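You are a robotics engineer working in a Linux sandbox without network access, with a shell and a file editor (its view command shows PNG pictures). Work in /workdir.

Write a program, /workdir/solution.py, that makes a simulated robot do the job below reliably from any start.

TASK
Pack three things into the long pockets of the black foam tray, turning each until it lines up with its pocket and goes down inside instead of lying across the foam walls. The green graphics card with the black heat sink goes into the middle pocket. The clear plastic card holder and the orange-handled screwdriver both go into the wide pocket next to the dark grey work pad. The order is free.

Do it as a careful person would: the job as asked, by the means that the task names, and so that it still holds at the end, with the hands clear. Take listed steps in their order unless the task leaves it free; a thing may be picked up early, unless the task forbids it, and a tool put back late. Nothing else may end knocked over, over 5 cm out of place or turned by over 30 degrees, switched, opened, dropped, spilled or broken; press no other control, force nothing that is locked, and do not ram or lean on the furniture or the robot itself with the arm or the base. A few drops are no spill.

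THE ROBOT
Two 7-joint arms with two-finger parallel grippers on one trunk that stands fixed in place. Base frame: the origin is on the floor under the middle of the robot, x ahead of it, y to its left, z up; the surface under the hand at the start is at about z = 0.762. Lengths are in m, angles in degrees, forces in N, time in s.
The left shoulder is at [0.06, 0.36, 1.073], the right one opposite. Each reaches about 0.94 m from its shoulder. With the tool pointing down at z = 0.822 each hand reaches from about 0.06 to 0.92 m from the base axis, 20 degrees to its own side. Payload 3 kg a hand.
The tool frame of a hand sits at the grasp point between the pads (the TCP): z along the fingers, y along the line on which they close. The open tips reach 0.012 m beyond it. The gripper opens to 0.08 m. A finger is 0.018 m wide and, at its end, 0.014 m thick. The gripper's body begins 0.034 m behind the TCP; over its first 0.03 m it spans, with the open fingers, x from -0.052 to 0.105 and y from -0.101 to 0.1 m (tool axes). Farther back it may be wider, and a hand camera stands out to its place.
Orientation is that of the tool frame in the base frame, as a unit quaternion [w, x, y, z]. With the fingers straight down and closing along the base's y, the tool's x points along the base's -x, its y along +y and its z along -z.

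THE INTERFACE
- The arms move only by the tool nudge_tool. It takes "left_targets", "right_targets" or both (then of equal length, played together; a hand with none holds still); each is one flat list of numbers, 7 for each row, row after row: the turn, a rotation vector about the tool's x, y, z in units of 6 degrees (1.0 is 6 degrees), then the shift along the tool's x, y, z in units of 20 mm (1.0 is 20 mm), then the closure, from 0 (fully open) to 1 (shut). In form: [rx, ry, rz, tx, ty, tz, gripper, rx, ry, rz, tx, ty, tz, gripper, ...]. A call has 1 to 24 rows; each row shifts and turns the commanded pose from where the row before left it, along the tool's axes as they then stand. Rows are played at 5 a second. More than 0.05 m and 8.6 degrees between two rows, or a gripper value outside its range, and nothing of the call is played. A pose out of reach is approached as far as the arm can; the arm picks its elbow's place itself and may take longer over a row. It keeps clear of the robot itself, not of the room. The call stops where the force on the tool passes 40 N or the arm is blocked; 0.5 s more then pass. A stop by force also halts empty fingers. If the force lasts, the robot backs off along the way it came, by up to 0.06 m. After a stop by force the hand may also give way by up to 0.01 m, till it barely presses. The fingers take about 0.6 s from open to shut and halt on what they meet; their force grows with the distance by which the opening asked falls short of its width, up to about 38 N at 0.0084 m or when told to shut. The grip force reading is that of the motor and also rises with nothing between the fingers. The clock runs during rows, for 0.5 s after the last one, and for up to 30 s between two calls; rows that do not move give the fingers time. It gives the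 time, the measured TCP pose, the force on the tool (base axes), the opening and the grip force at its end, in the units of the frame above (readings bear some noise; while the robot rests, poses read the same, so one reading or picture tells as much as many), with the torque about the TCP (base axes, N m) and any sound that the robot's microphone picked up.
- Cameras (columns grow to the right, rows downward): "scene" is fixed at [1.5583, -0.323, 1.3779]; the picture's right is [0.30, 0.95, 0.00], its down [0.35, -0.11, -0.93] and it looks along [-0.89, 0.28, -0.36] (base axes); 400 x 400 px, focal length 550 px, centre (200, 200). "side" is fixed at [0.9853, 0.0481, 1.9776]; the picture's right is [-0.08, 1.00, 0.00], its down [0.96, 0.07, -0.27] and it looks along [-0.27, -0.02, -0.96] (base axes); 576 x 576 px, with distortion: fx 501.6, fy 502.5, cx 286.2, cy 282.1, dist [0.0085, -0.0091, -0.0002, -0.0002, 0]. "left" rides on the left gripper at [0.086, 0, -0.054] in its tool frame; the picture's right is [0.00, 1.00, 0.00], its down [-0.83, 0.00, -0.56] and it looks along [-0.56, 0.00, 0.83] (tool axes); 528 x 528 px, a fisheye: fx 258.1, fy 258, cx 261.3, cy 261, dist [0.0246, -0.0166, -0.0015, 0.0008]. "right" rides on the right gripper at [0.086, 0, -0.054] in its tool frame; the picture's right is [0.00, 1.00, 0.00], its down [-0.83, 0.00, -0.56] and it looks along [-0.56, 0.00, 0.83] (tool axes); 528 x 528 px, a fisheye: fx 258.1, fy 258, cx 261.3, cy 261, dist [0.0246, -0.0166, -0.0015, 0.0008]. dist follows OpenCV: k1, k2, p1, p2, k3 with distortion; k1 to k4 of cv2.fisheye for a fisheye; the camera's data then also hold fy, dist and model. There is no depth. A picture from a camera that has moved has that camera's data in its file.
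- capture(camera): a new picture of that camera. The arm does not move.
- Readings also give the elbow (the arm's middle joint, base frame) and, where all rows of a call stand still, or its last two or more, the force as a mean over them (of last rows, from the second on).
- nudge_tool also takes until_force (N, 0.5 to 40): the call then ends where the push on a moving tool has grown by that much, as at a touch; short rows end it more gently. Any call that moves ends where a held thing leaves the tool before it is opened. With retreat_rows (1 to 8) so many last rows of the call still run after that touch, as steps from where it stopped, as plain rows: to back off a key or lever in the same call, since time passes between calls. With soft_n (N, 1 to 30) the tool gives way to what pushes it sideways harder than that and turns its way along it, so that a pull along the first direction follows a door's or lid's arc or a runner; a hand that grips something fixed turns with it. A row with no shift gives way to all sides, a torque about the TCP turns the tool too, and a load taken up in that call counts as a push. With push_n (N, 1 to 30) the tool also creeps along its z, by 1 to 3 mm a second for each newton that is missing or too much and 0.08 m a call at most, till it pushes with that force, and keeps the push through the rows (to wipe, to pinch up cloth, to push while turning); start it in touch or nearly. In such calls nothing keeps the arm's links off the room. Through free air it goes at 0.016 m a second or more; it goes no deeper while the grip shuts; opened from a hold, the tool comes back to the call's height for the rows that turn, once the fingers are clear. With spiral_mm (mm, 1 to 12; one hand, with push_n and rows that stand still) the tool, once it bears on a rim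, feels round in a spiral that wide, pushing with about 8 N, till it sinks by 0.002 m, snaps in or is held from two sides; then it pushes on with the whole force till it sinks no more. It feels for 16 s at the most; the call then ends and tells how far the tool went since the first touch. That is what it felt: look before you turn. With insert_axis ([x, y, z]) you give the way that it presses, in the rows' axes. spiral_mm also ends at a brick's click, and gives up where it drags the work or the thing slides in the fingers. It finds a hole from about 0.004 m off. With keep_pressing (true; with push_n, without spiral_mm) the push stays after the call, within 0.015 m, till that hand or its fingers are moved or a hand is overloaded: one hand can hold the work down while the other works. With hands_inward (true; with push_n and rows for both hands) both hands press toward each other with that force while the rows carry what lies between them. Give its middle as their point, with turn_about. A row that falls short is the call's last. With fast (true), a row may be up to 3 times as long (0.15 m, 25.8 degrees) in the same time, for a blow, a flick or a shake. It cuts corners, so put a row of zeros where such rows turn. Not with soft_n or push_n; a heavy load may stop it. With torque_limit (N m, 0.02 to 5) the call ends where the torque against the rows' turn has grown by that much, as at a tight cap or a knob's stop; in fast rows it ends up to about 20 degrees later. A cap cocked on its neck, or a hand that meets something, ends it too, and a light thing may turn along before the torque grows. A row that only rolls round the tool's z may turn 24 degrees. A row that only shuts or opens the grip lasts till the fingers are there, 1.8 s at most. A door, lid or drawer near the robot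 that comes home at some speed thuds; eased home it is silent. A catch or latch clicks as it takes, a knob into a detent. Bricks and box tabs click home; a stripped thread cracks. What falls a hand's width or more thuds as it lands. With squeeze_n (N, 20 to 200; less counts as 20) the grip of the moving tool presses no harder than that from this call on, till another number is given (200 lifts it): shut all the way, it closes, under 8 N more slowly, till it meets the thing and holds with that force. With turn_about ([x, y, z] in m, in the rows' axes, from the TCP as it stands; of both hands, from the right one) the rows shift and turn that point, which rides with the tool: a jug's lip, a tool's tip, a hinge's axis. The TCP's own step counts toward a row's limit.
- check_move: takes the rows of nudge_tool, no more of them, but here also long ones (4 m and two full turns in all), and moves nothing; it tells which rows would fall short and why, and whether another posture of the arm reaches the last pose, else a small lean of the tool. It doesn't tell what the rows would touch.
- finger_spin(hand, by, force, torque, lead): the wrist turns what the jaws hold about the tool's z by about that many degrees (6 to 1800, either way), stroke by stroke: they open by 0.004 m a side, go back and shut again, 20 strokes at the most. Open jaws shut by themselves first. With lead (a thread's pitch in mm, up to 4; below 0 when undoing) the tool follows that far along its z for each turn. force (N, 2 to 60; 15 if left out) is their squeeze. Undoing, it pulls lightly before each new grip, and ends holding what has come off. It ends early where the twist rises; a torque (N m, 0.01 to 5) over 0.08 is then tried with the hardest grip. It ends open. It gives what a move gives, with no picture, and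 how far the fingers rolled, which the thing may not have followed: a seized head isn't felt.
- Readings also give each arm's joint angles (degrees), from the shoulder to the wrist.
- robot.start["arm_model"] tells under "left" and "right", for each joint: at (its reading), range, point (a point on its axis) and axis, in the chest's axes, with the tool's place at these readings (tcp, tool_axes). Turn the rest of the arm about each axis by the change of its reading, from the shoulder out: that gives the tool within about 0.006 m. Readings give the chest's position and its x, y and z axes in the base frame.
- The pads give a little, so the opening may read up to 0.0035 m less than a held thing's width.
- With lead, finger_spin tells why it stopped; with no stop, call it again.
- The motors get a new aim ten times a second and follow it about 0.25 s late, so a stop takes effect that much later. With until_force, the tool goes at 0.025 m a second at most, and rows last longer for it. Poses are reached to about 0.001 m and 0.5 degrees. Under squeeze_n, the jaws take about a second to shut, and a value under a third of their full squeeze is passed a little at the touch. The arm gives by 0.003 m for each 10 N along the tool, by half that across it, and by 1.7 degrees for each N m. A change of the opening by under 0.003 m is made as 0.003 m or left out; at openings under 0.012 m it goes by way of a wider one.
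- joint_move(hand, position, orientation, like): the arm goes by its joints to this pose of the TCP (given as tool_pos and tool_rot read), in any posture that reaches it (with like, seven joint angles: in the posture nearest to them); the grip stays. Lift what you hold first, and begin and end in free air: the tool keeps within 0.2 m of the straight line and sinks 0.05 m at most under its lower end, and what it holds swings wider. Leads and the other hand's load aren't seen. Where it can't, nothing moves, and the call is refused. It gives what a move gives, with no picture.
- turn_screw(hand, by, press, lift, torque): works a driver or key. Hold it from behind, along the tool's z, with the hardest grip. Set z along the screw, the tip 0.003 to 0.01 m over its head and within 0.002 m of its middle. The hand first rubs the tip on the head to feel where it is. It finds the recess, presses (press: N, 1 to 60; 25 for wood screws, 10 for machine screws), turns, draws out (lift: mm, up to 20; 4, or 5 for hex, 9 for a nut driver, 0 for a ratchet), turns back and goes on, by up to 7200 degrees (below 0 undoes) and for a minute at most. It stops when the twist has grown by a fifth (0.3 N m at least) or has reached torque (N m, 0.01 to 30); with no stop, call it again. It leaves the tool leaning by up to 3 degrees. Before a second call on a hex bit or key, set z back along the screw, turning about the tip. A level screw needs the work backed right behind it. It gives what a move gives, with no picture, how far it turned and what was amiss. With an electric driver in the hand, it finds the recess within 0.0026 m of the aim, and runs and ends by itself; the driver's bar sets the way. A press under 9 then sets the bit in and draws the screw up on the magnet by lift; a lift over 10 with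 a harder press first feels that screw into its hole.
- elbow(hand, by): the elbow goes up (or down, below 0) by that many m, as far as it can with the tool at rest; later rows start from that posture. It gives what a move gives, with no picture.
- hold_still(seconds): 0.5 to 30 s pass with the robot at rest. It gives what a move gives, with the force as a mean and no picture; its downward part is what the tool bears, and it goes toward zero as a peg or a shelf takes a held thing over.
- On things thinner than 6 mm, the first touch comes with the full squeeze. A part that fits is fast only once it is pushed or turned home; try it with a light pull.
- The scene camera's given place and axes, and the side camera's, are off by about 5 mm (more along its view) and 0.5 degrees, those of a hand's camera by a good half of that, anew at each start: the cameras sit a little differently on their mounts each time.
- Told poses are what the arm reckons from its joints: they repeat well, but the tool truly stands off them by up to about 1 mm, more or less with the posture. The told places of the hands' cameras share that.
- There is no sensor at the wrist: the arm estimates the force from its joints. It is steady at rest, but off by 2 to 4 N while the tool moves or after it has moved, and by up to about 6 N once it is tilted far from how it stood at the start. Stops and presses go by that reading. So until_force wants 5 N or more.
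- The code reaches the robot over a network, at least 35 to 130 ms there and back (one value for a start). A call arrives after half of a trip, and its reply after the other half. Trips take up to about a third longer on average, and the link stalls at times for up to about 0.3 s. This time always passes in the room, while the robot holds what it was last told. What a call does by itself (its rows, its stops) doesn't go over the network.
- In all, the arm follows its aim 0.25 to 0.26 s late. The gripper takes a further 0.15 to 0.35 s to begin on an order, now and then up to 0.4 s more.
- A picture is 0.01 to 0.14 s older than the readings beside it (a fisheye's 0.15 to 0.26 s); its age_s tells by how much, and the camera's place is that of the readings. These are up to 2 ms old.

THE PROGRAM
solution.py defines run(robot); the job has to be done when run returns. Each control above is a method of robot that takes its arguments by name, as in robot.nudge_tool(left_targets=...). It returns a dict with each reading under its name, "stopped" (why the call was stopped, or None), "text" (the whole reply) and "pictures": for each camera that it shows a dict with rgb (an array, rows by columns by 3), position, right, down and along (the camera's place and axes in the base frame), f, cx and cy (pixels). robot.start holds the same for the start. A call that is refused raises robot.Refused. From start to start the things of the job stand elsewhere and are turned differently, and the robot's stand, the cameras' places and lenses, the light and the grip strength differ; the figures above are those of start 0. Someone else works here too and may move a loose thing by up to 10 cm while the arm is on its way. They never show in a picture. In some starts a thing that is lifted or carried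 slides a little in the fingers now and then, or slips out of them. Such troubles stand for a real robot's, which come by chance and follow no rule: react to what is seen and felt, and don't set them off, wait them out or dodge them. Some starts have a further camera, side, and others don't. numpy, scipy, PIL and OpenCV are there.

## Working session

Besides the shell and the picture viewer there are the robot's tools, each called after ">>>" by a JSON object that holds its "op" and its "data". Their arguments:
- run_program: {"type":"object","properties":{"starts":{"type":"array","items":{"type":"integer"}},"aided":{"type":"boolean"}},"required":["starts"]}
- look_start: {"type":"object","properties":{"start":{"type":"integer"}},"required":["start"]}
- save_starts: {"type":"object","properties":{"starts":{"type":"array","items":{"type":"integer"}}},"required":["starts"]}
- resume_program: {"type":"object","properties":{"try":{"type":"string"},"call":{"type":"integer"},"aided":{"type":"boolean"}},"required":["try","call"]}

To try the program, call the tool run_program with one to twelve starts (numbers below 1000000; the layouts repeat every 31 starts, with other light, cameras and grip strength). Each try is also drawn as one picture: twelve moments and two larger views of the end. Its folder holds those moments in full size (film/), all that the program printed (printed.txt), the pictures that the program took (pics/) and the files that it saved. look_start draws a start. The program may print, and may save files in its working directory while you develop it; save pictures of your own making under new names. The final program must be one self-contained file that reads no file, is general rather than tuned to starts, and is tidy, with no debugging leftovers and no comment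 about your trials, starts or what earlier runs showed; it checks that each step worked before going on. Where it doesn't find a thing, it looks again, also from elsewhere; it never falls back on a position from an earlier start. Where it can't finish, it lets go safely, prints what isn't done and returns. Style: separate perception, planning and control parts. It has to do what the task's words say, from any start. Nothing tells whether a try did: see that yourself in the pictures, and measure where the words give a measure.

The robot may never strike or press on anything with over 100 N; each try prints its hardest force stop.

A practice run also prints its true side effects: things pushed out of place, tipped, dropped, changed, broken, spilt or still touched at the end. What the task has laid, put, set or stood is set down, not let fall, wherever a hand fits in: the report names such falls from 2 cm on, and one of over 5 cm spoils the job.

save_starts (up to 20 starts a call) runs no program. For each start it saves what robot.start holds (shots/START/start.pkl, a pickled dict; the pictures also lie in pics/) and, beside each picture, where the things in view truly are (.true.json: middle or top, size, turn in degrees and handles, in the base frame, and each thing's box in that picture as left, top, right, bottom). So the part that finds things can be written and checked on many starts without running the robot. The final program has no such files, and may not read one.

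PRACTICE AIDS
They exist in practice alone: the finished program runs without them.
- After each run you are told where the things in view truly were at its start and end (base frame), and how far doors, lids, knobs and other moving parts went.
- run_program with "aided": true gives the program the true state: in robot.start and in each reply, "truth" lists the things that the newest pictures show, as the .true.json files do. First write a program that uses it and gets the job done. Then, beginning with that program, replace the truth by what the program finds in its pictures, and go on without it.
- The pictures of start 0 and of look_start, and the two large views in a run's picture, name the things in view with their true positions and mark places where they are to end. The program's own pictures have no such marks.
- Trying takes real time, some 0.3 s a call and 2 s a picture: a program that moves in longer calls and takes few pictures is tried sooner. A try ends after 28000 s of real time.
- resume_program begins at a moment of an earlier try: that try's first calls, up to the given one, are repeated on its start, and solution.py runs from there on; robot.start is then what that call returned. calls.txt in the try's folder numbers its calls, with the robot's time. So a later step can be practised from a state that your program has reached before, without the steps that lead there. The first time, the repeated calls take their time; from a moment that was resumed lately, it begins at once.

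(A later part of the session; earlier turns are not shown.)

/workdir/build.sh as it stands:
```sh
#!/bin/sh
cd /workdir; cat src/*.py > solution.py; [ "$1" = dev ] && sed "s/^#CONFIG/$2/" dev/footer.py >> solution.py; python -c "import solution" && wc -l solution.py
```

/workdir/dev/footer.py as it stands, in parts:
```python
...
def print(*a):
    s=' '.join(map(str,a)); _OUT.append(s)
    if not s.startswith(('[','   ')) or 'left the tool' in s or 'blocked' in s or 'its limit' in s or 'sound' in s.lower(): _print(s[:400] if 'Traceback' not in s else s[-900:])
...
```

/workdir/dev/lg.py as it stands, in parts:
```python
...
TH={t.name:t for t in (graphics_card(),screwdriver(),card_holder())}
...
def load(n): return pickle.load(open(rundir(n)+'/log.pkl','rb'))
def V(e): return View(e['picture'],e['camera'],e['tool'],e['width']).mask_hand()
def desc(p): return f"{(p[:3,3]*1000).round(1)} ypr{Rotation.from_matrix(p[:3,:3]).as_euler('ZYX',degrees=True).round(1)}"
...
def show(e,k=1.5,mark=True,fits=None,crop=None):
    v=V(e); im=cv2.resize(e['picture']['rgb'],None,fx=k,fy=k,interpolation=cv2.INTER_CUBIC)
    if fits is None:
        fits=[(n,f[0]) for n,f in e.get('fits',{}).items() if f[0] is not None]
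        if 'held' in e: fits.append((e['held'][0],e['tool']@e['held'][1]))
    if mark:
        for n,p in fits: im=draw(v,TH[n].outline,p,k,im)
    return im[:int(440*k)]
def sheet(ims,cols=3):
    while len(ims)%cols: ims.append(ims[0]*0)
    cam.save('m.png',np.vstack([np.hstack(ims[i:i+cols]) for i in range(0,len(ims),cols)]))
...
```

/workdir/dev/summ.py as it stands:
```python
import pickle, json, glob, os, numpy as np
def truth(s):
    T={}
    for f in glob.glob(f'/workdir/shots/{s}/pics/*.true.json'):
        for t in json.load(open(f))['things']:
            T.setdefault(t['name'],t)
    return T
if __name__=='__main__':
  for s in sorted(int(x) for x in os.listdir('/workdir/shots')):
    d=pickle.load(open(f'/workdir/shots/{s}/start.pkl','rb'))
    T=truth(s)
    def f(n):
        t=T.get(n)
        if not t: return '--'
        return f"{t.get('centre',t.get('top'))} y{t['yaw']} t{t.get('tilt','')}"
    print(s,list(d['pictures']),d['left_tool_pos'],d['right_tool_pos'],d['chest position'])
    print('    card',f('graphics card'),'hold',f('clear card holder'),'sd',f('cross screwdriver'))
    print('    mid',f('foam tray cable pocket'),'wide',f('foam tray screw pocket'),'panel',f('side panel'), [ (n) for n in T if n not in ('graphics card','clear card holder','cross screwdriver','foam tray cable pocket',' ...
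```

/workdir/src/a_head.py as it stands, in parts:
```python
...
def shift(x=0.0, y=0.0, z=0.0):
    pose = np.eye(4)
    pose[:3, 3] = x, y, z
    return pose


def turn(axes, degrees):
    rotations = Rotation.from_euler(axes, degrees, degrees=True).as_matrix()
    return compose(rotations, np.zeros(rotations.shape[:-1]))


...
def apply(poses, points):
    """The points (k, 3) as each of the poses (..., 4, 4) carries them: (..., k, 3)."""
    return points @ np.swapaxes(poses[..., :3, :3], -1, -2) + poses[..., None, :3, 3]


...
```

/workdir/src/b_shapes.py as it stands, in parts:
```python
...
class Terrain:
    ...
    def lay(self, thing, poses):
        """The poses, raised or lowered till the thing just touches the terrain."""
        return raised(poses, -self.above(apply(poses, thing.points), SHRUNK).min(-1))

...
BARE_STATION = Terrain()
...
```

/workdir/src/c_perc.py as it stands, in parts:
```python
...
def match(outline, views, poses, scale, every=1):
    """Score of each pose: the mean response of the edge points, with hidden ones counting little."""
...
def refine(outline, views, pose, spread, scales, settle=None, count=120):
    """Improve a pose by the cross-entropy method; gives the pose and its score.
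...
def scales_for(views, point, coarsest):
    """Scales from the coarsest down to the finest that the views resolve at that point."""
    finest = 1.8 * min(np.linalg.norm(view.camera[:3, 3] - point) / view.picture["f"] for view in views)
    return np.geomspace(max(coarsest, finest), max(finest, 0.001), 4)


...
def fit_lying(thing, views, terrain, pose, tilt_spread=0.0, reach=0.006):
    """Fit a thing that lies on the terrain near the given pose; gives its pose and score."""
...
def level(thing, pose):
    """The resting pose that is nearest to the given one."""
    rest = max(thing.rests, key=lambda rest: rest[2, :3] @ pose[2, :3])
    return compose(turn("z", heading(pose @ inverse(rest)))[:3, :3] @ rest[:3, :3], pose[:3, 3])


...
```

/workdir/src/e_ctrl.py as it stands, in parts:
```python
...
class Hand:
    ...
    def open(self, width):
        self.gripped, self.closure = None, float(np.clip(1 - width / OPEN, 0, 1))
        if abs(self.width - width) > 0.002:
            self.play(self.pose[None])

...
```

View /workdir/dev/m.png

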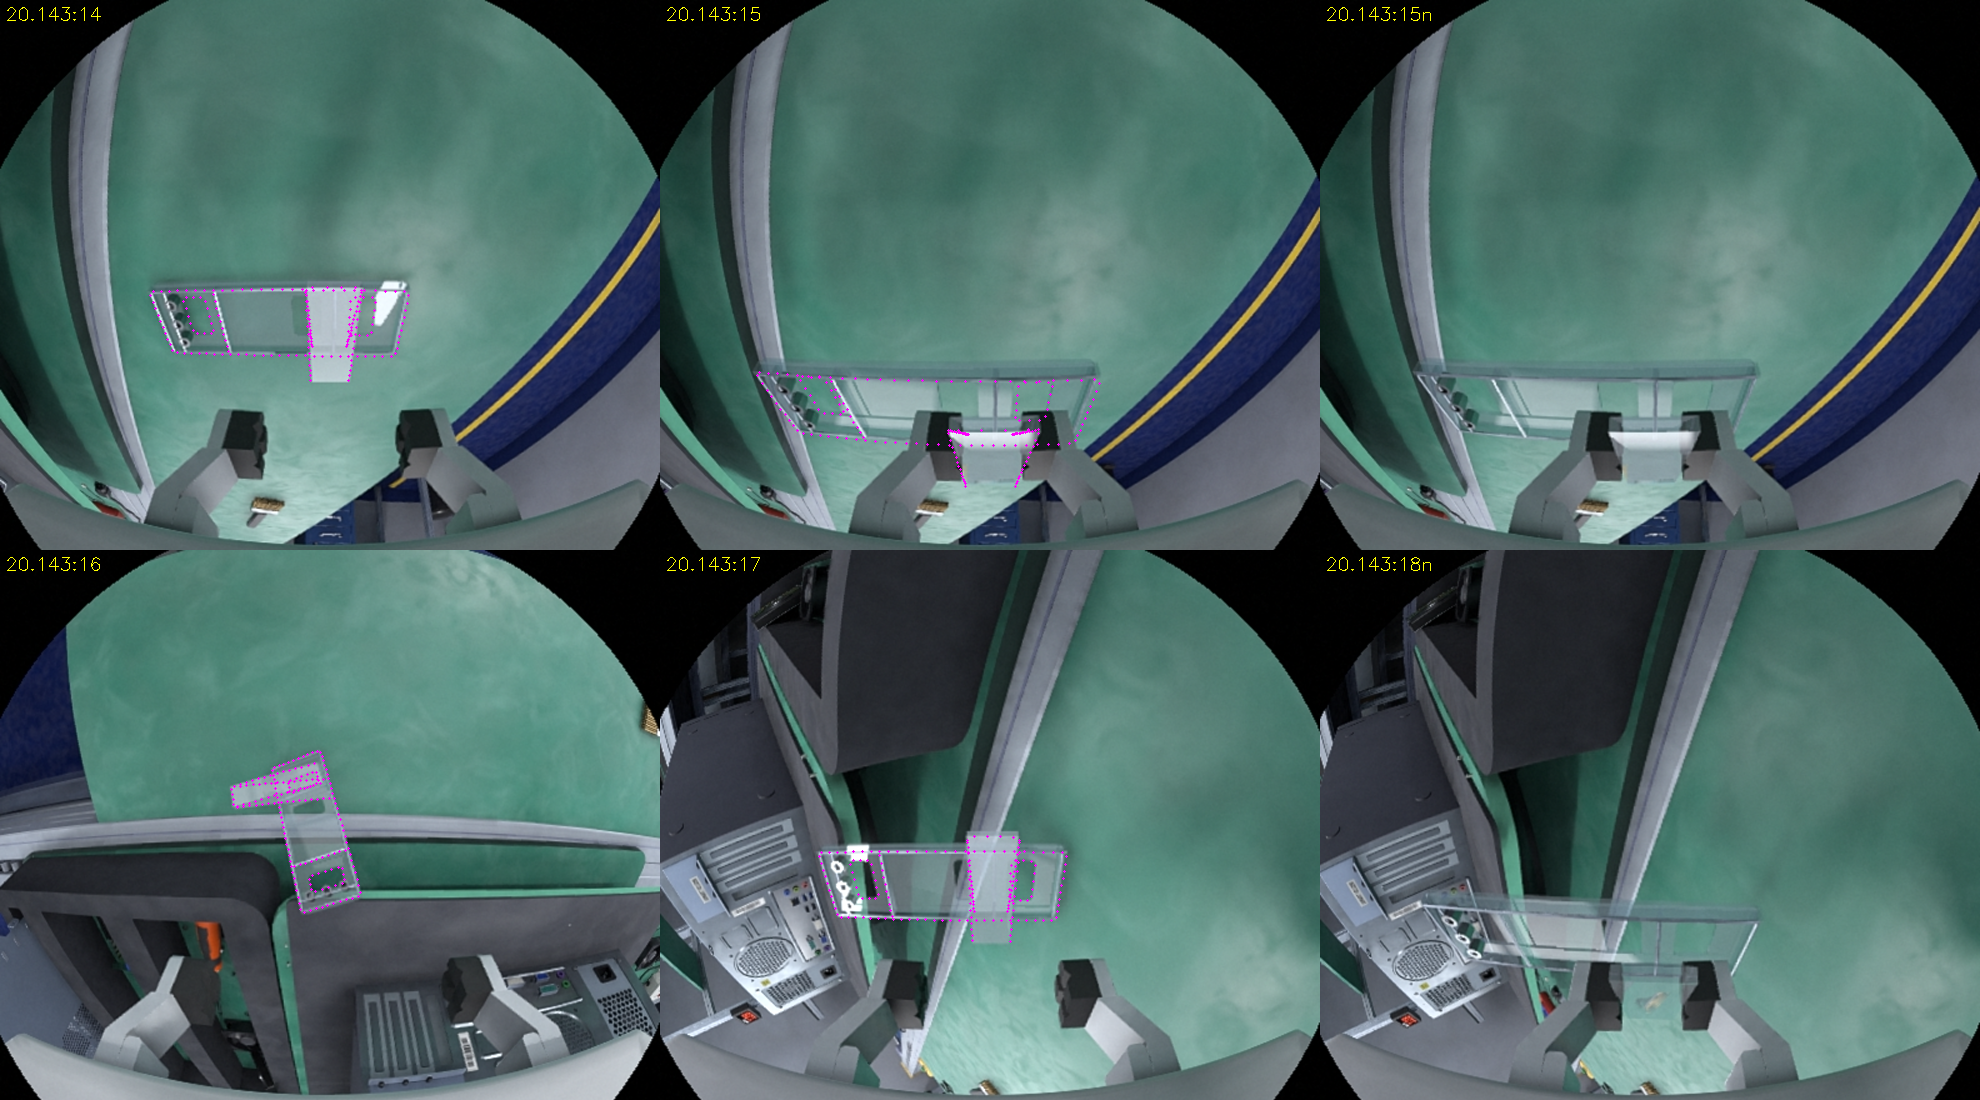

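```bash
cd /workdir/runs/020_start143; ls; ls film; sed -n 80,96p calls.txt | cut -c1-1500
```

```text
calls.txt
film
film.png
log.pkl
pics
printed.txt
solution.py
trace.txt
00_0s.png
01_48s.png
02_91s.png
03_136s.png
04_196s.png
05_284s.png
06_401s.png
07_582s.png
08_805s.png
09_951s.png
10_1120s.png
11_1264s.png
80 196.2 s nudge_tool
81 200.0 s nudge_tool
82 201.3 s nudge_tool
83 204.7 s nudge_tool
84 204.8 s capture
85 206.7 s nudge_tool
86 208.5 s nudge_tool
87 209.3 s nudge_tool
88 210.8 s nudge_tool
89 212.1 s nudge_tool
90 213.2 s nudge_tool
91 214.4 s nudge_tool
92 218.8 s nudge_tool
93 223.0 s nudge_tool
94 224.2 s nudge_tool
95 224.2 s capture
96 231.7 s nudge_tool
```

```bash
cd /workdir; cat > solution.py <<'E'
import pickle
def run(robot):
    print(robot.start['text'][:1500])
    out={}
    for c in ('scene','side','right','left'):
        try: out[c]=robot.capture(camera=c)
        except Exception as e: print(c,e)
    pickle.dump((dict(robot.start),out),open('st.pkl','wb'))
E
cat runs/020_start143/printed.txt | head -20
```

```text
Trouble with the card holder: the fingers have not got it.
   stop c86: in row 6 (right hand): the force on the tool passed its limit at 45 N (t F [-1.8, 0.4, -1.0] w 0.0193 z 0.9245
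Trouble with the card holder: the right hand did not get through: stopped in row 6 (right hand): the force on the tool passed its limit at 45 N (the readings are from after the stop); the commanded pose is now the measured one.
Trouble with the card holder: it does not sit in the fingers as it should.
Trouble with the card holder: it is no longer where it was.
Trouble with the card holder: it is no longer where it was.
Trouble with the card holder: it is no longer where it was.
Trouble with the card holder: it is no longer where it was.
Trouble with the card holder: it is no longer where it was.
Trouble with the card holder: it is no longer where it was.
Trouble with the card holder: it is no longer where it was.
Trouble with the card holder: it is no longer where it was.
Trouble with the card holder: it is no longer where it was.
Trouble with the card holder: it is no longer where it was.
Trouble with the card holder: it is no longer where it was.
Trouble with the card holder: it is no longer where it was.
The card holder is not to be found.
Trouble with the card holder: it is no longer where it was.
Trouble with the card holder: it is no longer where it was.
Trouble with the card holder: it is no longer where it was.
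```

>>> {"op": "resume_program", "data": {"try": "020_start143", "call": 86}}

```text
start 143: the program ran to its end; ended at 209 s after 4 calls; force stops 1, the hardest at 45 N; side effects: card holder is still touched; picture: runs/021_start143/film.png
truly, at the start (base frame, m): graphics card middle [0.618, 0.092, 0.77], turned -135.0 degrees; foam tray cable pocket top [0.781, -0.423, 0.777], turned -135.0 degrees; cross screwdriver middle [0.904, -0.164, 0.871], turned -47.0 degrees; foam tray screw pocket top [0.883, -0.322, 0.777], turned -135.0 degrees; clear card holder middle [0.816, 0.159, 0.784], turned -104.0 degrees; side panel middle [0.634, -0.464, 0.935], turned 45.0 degrees; card slot cover middle [0.93, -0.017, 0.921], turned -132.0 degrees; wide drive power plug middle [0.678, -0.341, 0.78], turned 52.0 degrees
truly, at the end (base frame, m): graphics card middle [0.645, -0.299, 0.788], turned 135.0 degrees; foam tray cable pocket top [0.781, -0.423, 0.777], turned -135.0 degrees; cross screwdriver middle [0.79, -0.246, 0.792], turned -54.0 degrees; foam tray screw pocket top [0.883, -0.322, 0.777], turned -135.0 degrees; clear card holder middle [0.735, 0.029, 0.901], turned -119.0 degrees; card slot cover middle [0.93, -0.017, 0.921], turned -132.0 degrees; fan screw middle [0.768, -0.149, 0.78], turned -136.0 degrees; fan screw middle [0.779, -0.16, 0.78], turned -129.0 degrees; fan screw middle [0.755, -0.172, 0.78], turned 128.0 degrees; fan screw middle [0.79, -0.171, 0.78], turned -137.0 degrees; fan screw middle [0.77, -0.19, 0.78], turned -130.0 degrees; fan screw middle [0.802, -0.184, 0.78], turned -135.0 degrees; fan plug middle [0.808, -0.205, 0.78], turned 42.0 degrees; processor fan rotor middle [1.065, -0.02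, 0.924], turned to -0.0 degrees (shut 0.0, open 360.0); fan lead middle [0.879, -0.277, 0.778]; power supply fan rotor middle [1.091, 0.15, 0.963], turned to 0.0 degrees (shut 0.0, open 360.0)
truly, parts that move: fan rotor turns from 0 (shut) to 360 (open) degrees: -0 at the start, -0 to -0 on the way, -0 at the end; processor fan rotor turns from 0 (shut) to 360 (open) degrees: -0 at the start, -0 to -0 on the way, -0 at the end; power supply fan rotor turns from 0 (shut) to 360 (open) degrees: 0 at the start, 0 to 0 on the way, 0 at the end; drive cage flap turns from 0 (shut) to 95 (open) degrees: -0 at the start, -0 to -0 on the way, -0 at the end
time_s: 208.5
left_tool_pos: [0.3298, 0.4504, 1.1596]
left_tool_rot: [0.0, 0.001, 1.0, 0.0]
left_contact_force: [0.4, 0.9, 0.1]
left_ft_torque: [-0.03, -0.18, 0.18]
left_width: 0.08
left_grip_force: 0.1
left_joint angles: [-12.7, -51.5, -4.2, 148.8, -3.3, 82.7, -14.9]
left_elbow: [-0.1331, 0.323, 1.3339]
right_tool_pos: [0.7073, 0.0378, 0.9243]
right_tool_rot: [0.052, -0.499, 0.863, 0.062]
right_contact_force: [-1.8, 0.4, -1.0]
right_ft_torque: [0.11, -0.25, 0.08]
right_width: 0.0193
right_grip_force: 27.1
right_joint angles: [24.1, 44.0, 8.5, 77.0, 1.5, 53.4, -31.0]
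right_elbow: [0.3089, -0.2361, 1.244]
right joints allow a turn about the tool's z of: [160.0, -200.0]
chest position: [0.0, 0.0003, 1.0732]
chest axes: [[1.0, -0.0001, -0.0001], [0.0001, 1.0, -0.0002], [0.0001, 0.0002, 1.0]]
stops so far: 1, the hardest at 45 N
stopped in row 6 (right hand): the force on the tool passed its limit at 45 N (the readings are from after the stop); the commanded pose is now the measured one
```

```bash
cd /workdir; ./build.sh dev; ls runs/021_start143/pics; python - <<'E'
import pickle,cv2,numpy as np
s,o=pickle.load(open('/workdir/runs/021_start143/st.pkl','rb'))
ims=[cv2.resize(o[c]['pictures'][c]['rgb'],(800,800),interpolation=cv2.INTER_CUBIC) for c in o if c!='left']
cv2.imwrite('/workdir/dev/m.png',np.hstack(ims)[...,::-1])
E
```

```text
1711 solution.py
113_scene.json
113_scene.png
114_side.json
114_side.png
115_right.json
115_right.png
116_left.json
116_left.png
```

View /workdir/dev/m.png

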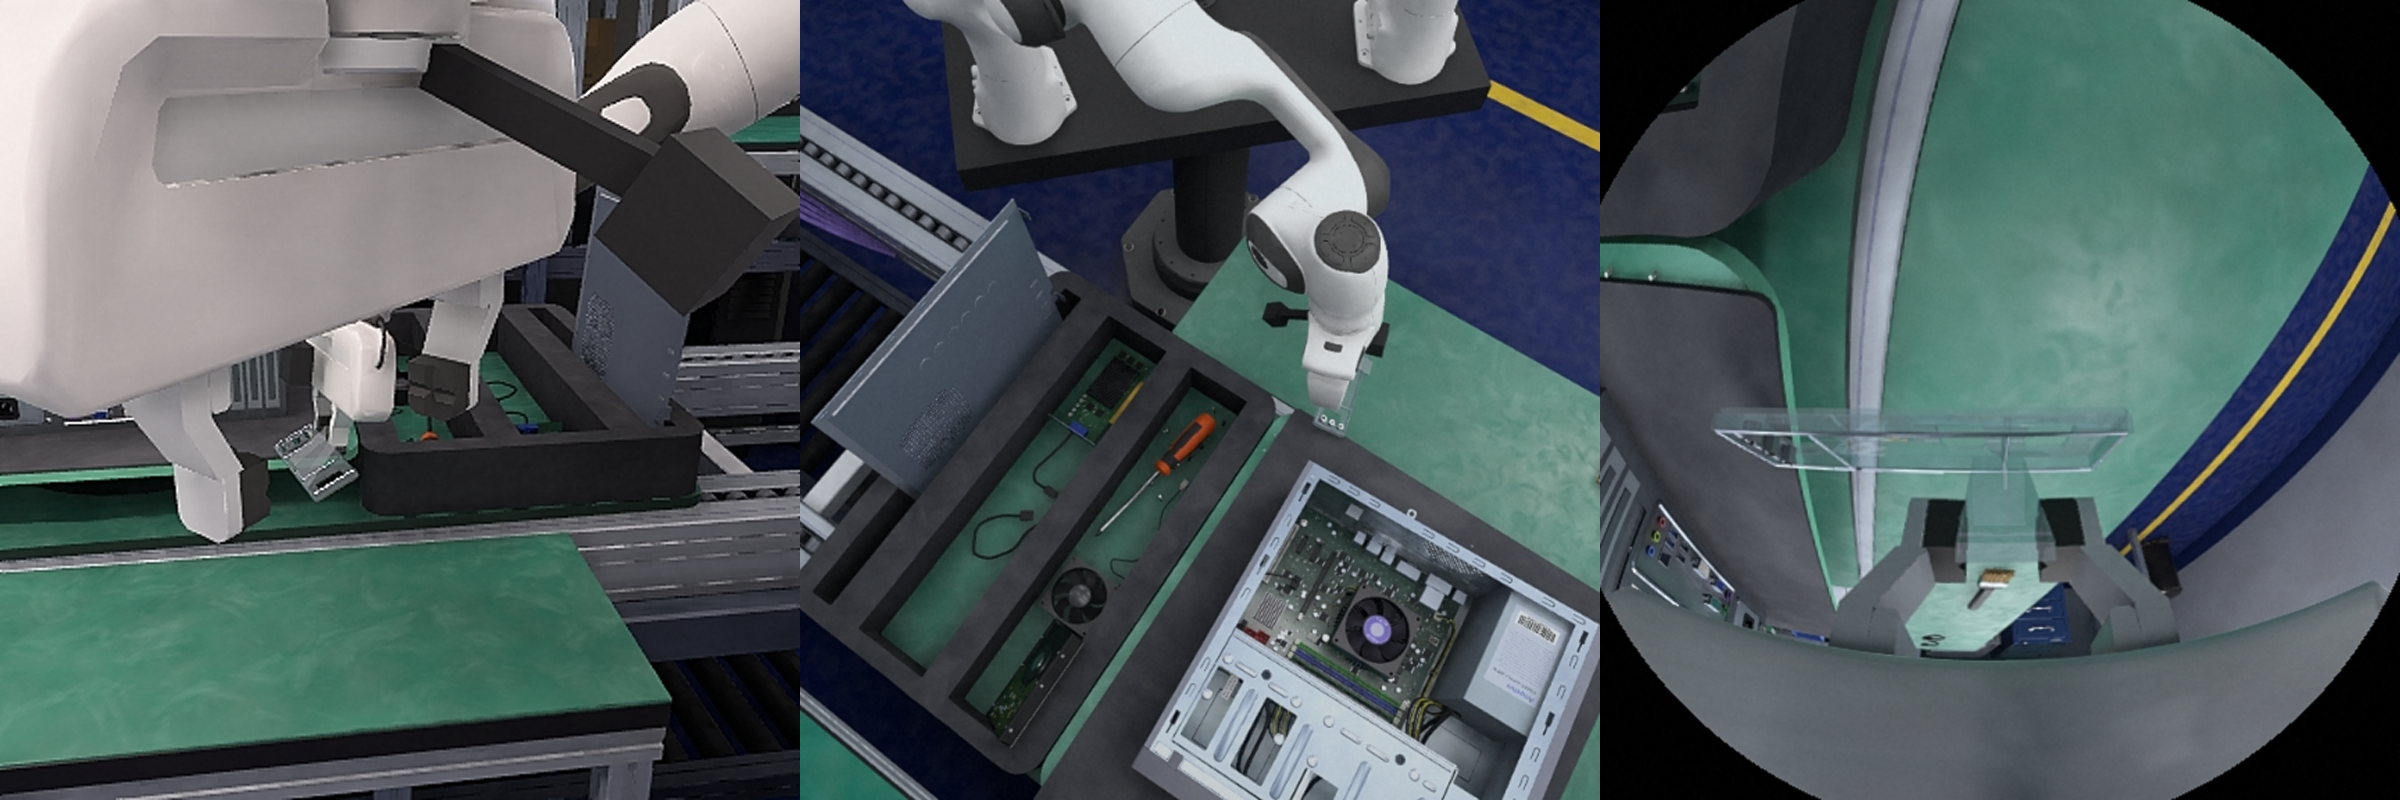

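```bash
cd /workdir/dev; python lg.py 20.143:19n,20,21,23,24n,74n,78,79,79n
```

```text
(no output)
```

View /workdir/dev/m.png

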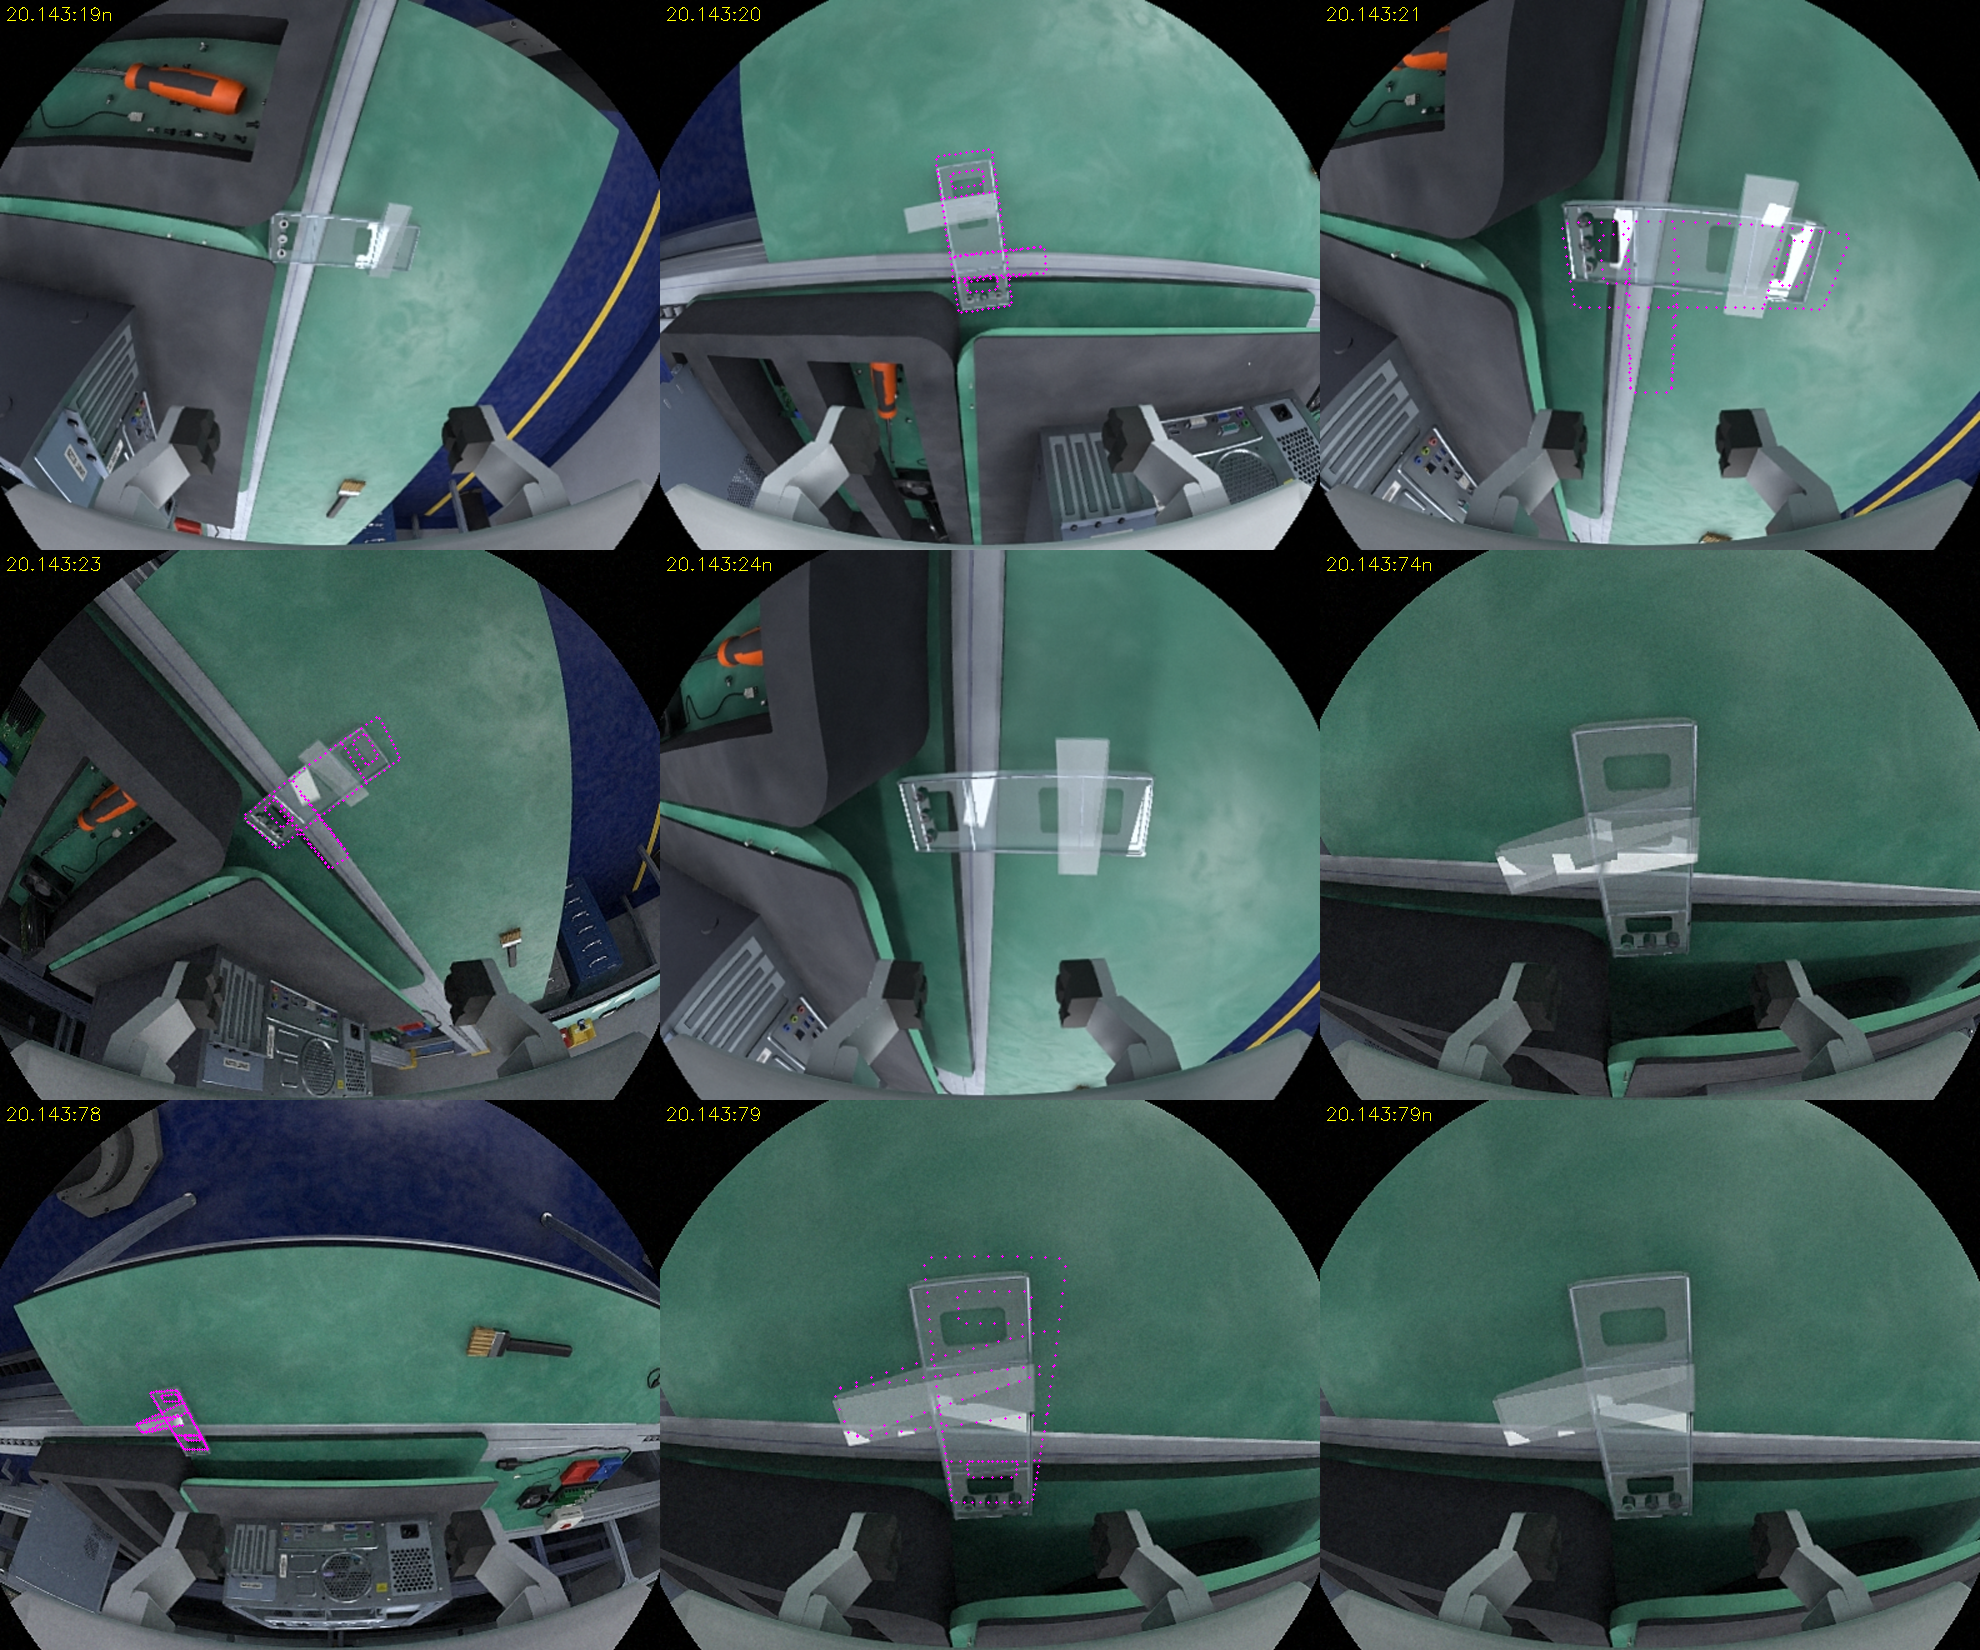

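```bash
cd /workdir/dev; cat t1.py; cat > r143.py <<'E'
from lg import *
L=load('20.143'); th=TH['card holder']
ids=[19,20,21,23,24,74,79,51,62]
vs=[V(L[i]) for i in ids]
p=shift(-.096,.104,.775)@turn('ZYX',(5,-8,0))
for k in range(3):
    p,s=refine(th.outline,vs,p,(.005,.005,.006,6,6,4),(.005,.003,.002,.0012)); print(desc(p),s)
print('lay diff',(BARE_STATION.lay(th,p)-p)[2,3])
pts=apply(p,th.skin); i=pts[:,2].argmin(); print(pts[i]); 
for xr in np.arange(-.17,-.02,.01):
    m=(pts[:,0]>xr)&(pts[:,0]<xr+.01)
    if m.any(): print(round(xr,3),pts[m,2].min().round(4))
for i,v in zip(ids,vs):
    q,s=refine(th.outline,[v],p,(.002,.002,.002,2,2,2),scales_for([v],p[:3,3],.002))
    print(i,match(th.outline,[v],p[None],scales_for([v],p[:3,3],.002)[-1]),desc(q),round(s,2), fit_lying(th,[v],BARE_STATION,p,9)[1].round(2), fit_lying(th,[v],BARE_STATION,level(th,p),9)[1].round(2))
sheet([show(L[i],1.25,fits=[('card holder',p)]) for i in ids])
E
python r143.py
```

```text
import pickle,time,sys
import glob
exec(compile(''.join(open(f).read() for f in sorted(glob.glob('/workdir/src/*.py'))),'all','exec'))
from summ import truth
from base import q2R
def mkview(P,r,h,fix=np.eye(4),mask=True):
    tool=compose(q2R(r[h+'_tool_rot']),r[h+'_tool_pos']); R=Rotation.from_matrix(np.array([P['right'],P['down'],P['along']]).T).as_matrix()
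    cam=compose(R,P['position']); cam=tool@fix@inverse(tool)@cam
    v=View(P,cam,tool,r[h+'_width']); return v.mask_hand() if mask else v
def station(s):
    t=truth(s)['foam tray screw pocket']; return shift(*t['top'][:2])@turn('z',t['yaw']+90)@shift(-.2685)
def draw(v,o,pose,k=2,im=None):
    if im is None:
        im=v.picture['rgb'].copy(); im[v.clear==0]//=2; im=cv2.resize(im,None,fx=k,fy=k,interpolation=cv2.INTER_CUBIC)
    seen=inverse(v.camera)@pose
    if isinstance(o,RoundOutline):
        a,r=seen[:3,0],seen[:3,3]; s=np.cross(a,r)*np.sign(a@r); s/=np.linalg.norm(s); seen[:3,1]=s; seen[:3,2]=np.cross(a,s)
    for u in v.pixels(apply(seen,o.points)): cv2.circle(im,(int((u[0]+.5)*k),int((u[1]+.5)*k)),1,(255,0,255),-1)
    return im
def calib(vs):
    return refine(fingers_outline(),vs,np.eye(4),(.003,.003,.003,0,0,0),(.003,.002,.001,.0006))
def toolview(P,r,h):
    v=mkview(P,r,h,mask=False); v.camera=inverse(v.tool)@v.camera; v.tool=np.eye(4); return v
[-81.   98.1 770.9] ypr[ 8.  -8.5 -0.8] 0.6209693060980903
[-81.1  97.7 771.5] ypr[ 7.9 -8.8 -0.8] 0.6105083324291088
[-80.9  98.  770.9] ypr[ 7.9 -8.7 -1.2] 0.6190274462287808
lay diff 0.0777438848133778
[-0.15  0.12  0.76]
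-0.16 0.7599
-0.15 0.7603
-0.14 0.7618
-0.13 0.7634
-0.12 0.7649
-0.11 0.7665
-0.1 0.768
-0.09 0.7695
-0.08 0.7711
-0.07 0.7726
-0.06 0.7742
-0.05 0.7757
-0.04 0.7772
-0.03 0.7788
-0.02 0.7803
19 [0.5] [-80.7  97.2 771.2] ypr[ 7.7 -8.2  0.8] 0.52 0.21 0.24
20 [0.47] [-81.7  94.5 770.8] ypr[ 8.5 -9.  -1.7] 0.89 0.44 0.43
21 [0.65] [-81.1  96.7 771.7] ypr[ 7.1 -9.2  1.4] 0.67 0.23 0.24
23 [0.76] [-80.1  97.9 772.1] ypr[ 6.9 -9.8  0.7] 0.79 0.37 0.27
24 [0.77] [-81.4  95.4 772.6] ypr[ 7.  -7.9 -0.2] 0.79 0.24 0.24
74 [0.65] [-81.6  99.5 771.1] ypr[ 8.  -8.5 -1.6] 0.76 0.33 0.27
79 [0.56] [-82.5 100.  771.8] ypr[ 8.1 -8.5 -2.3] 0.75 0.43 0.4
51 [0.79] [-81.2  96.  771.7] ypr[ 7.2 -7.9  0.6] 0.79 0.27 0.34
62 [0.77] [-80.9  97.7 771.3] ypr[ 8.1 -8.3 -1.5] 0.77 0.26 0.32
```

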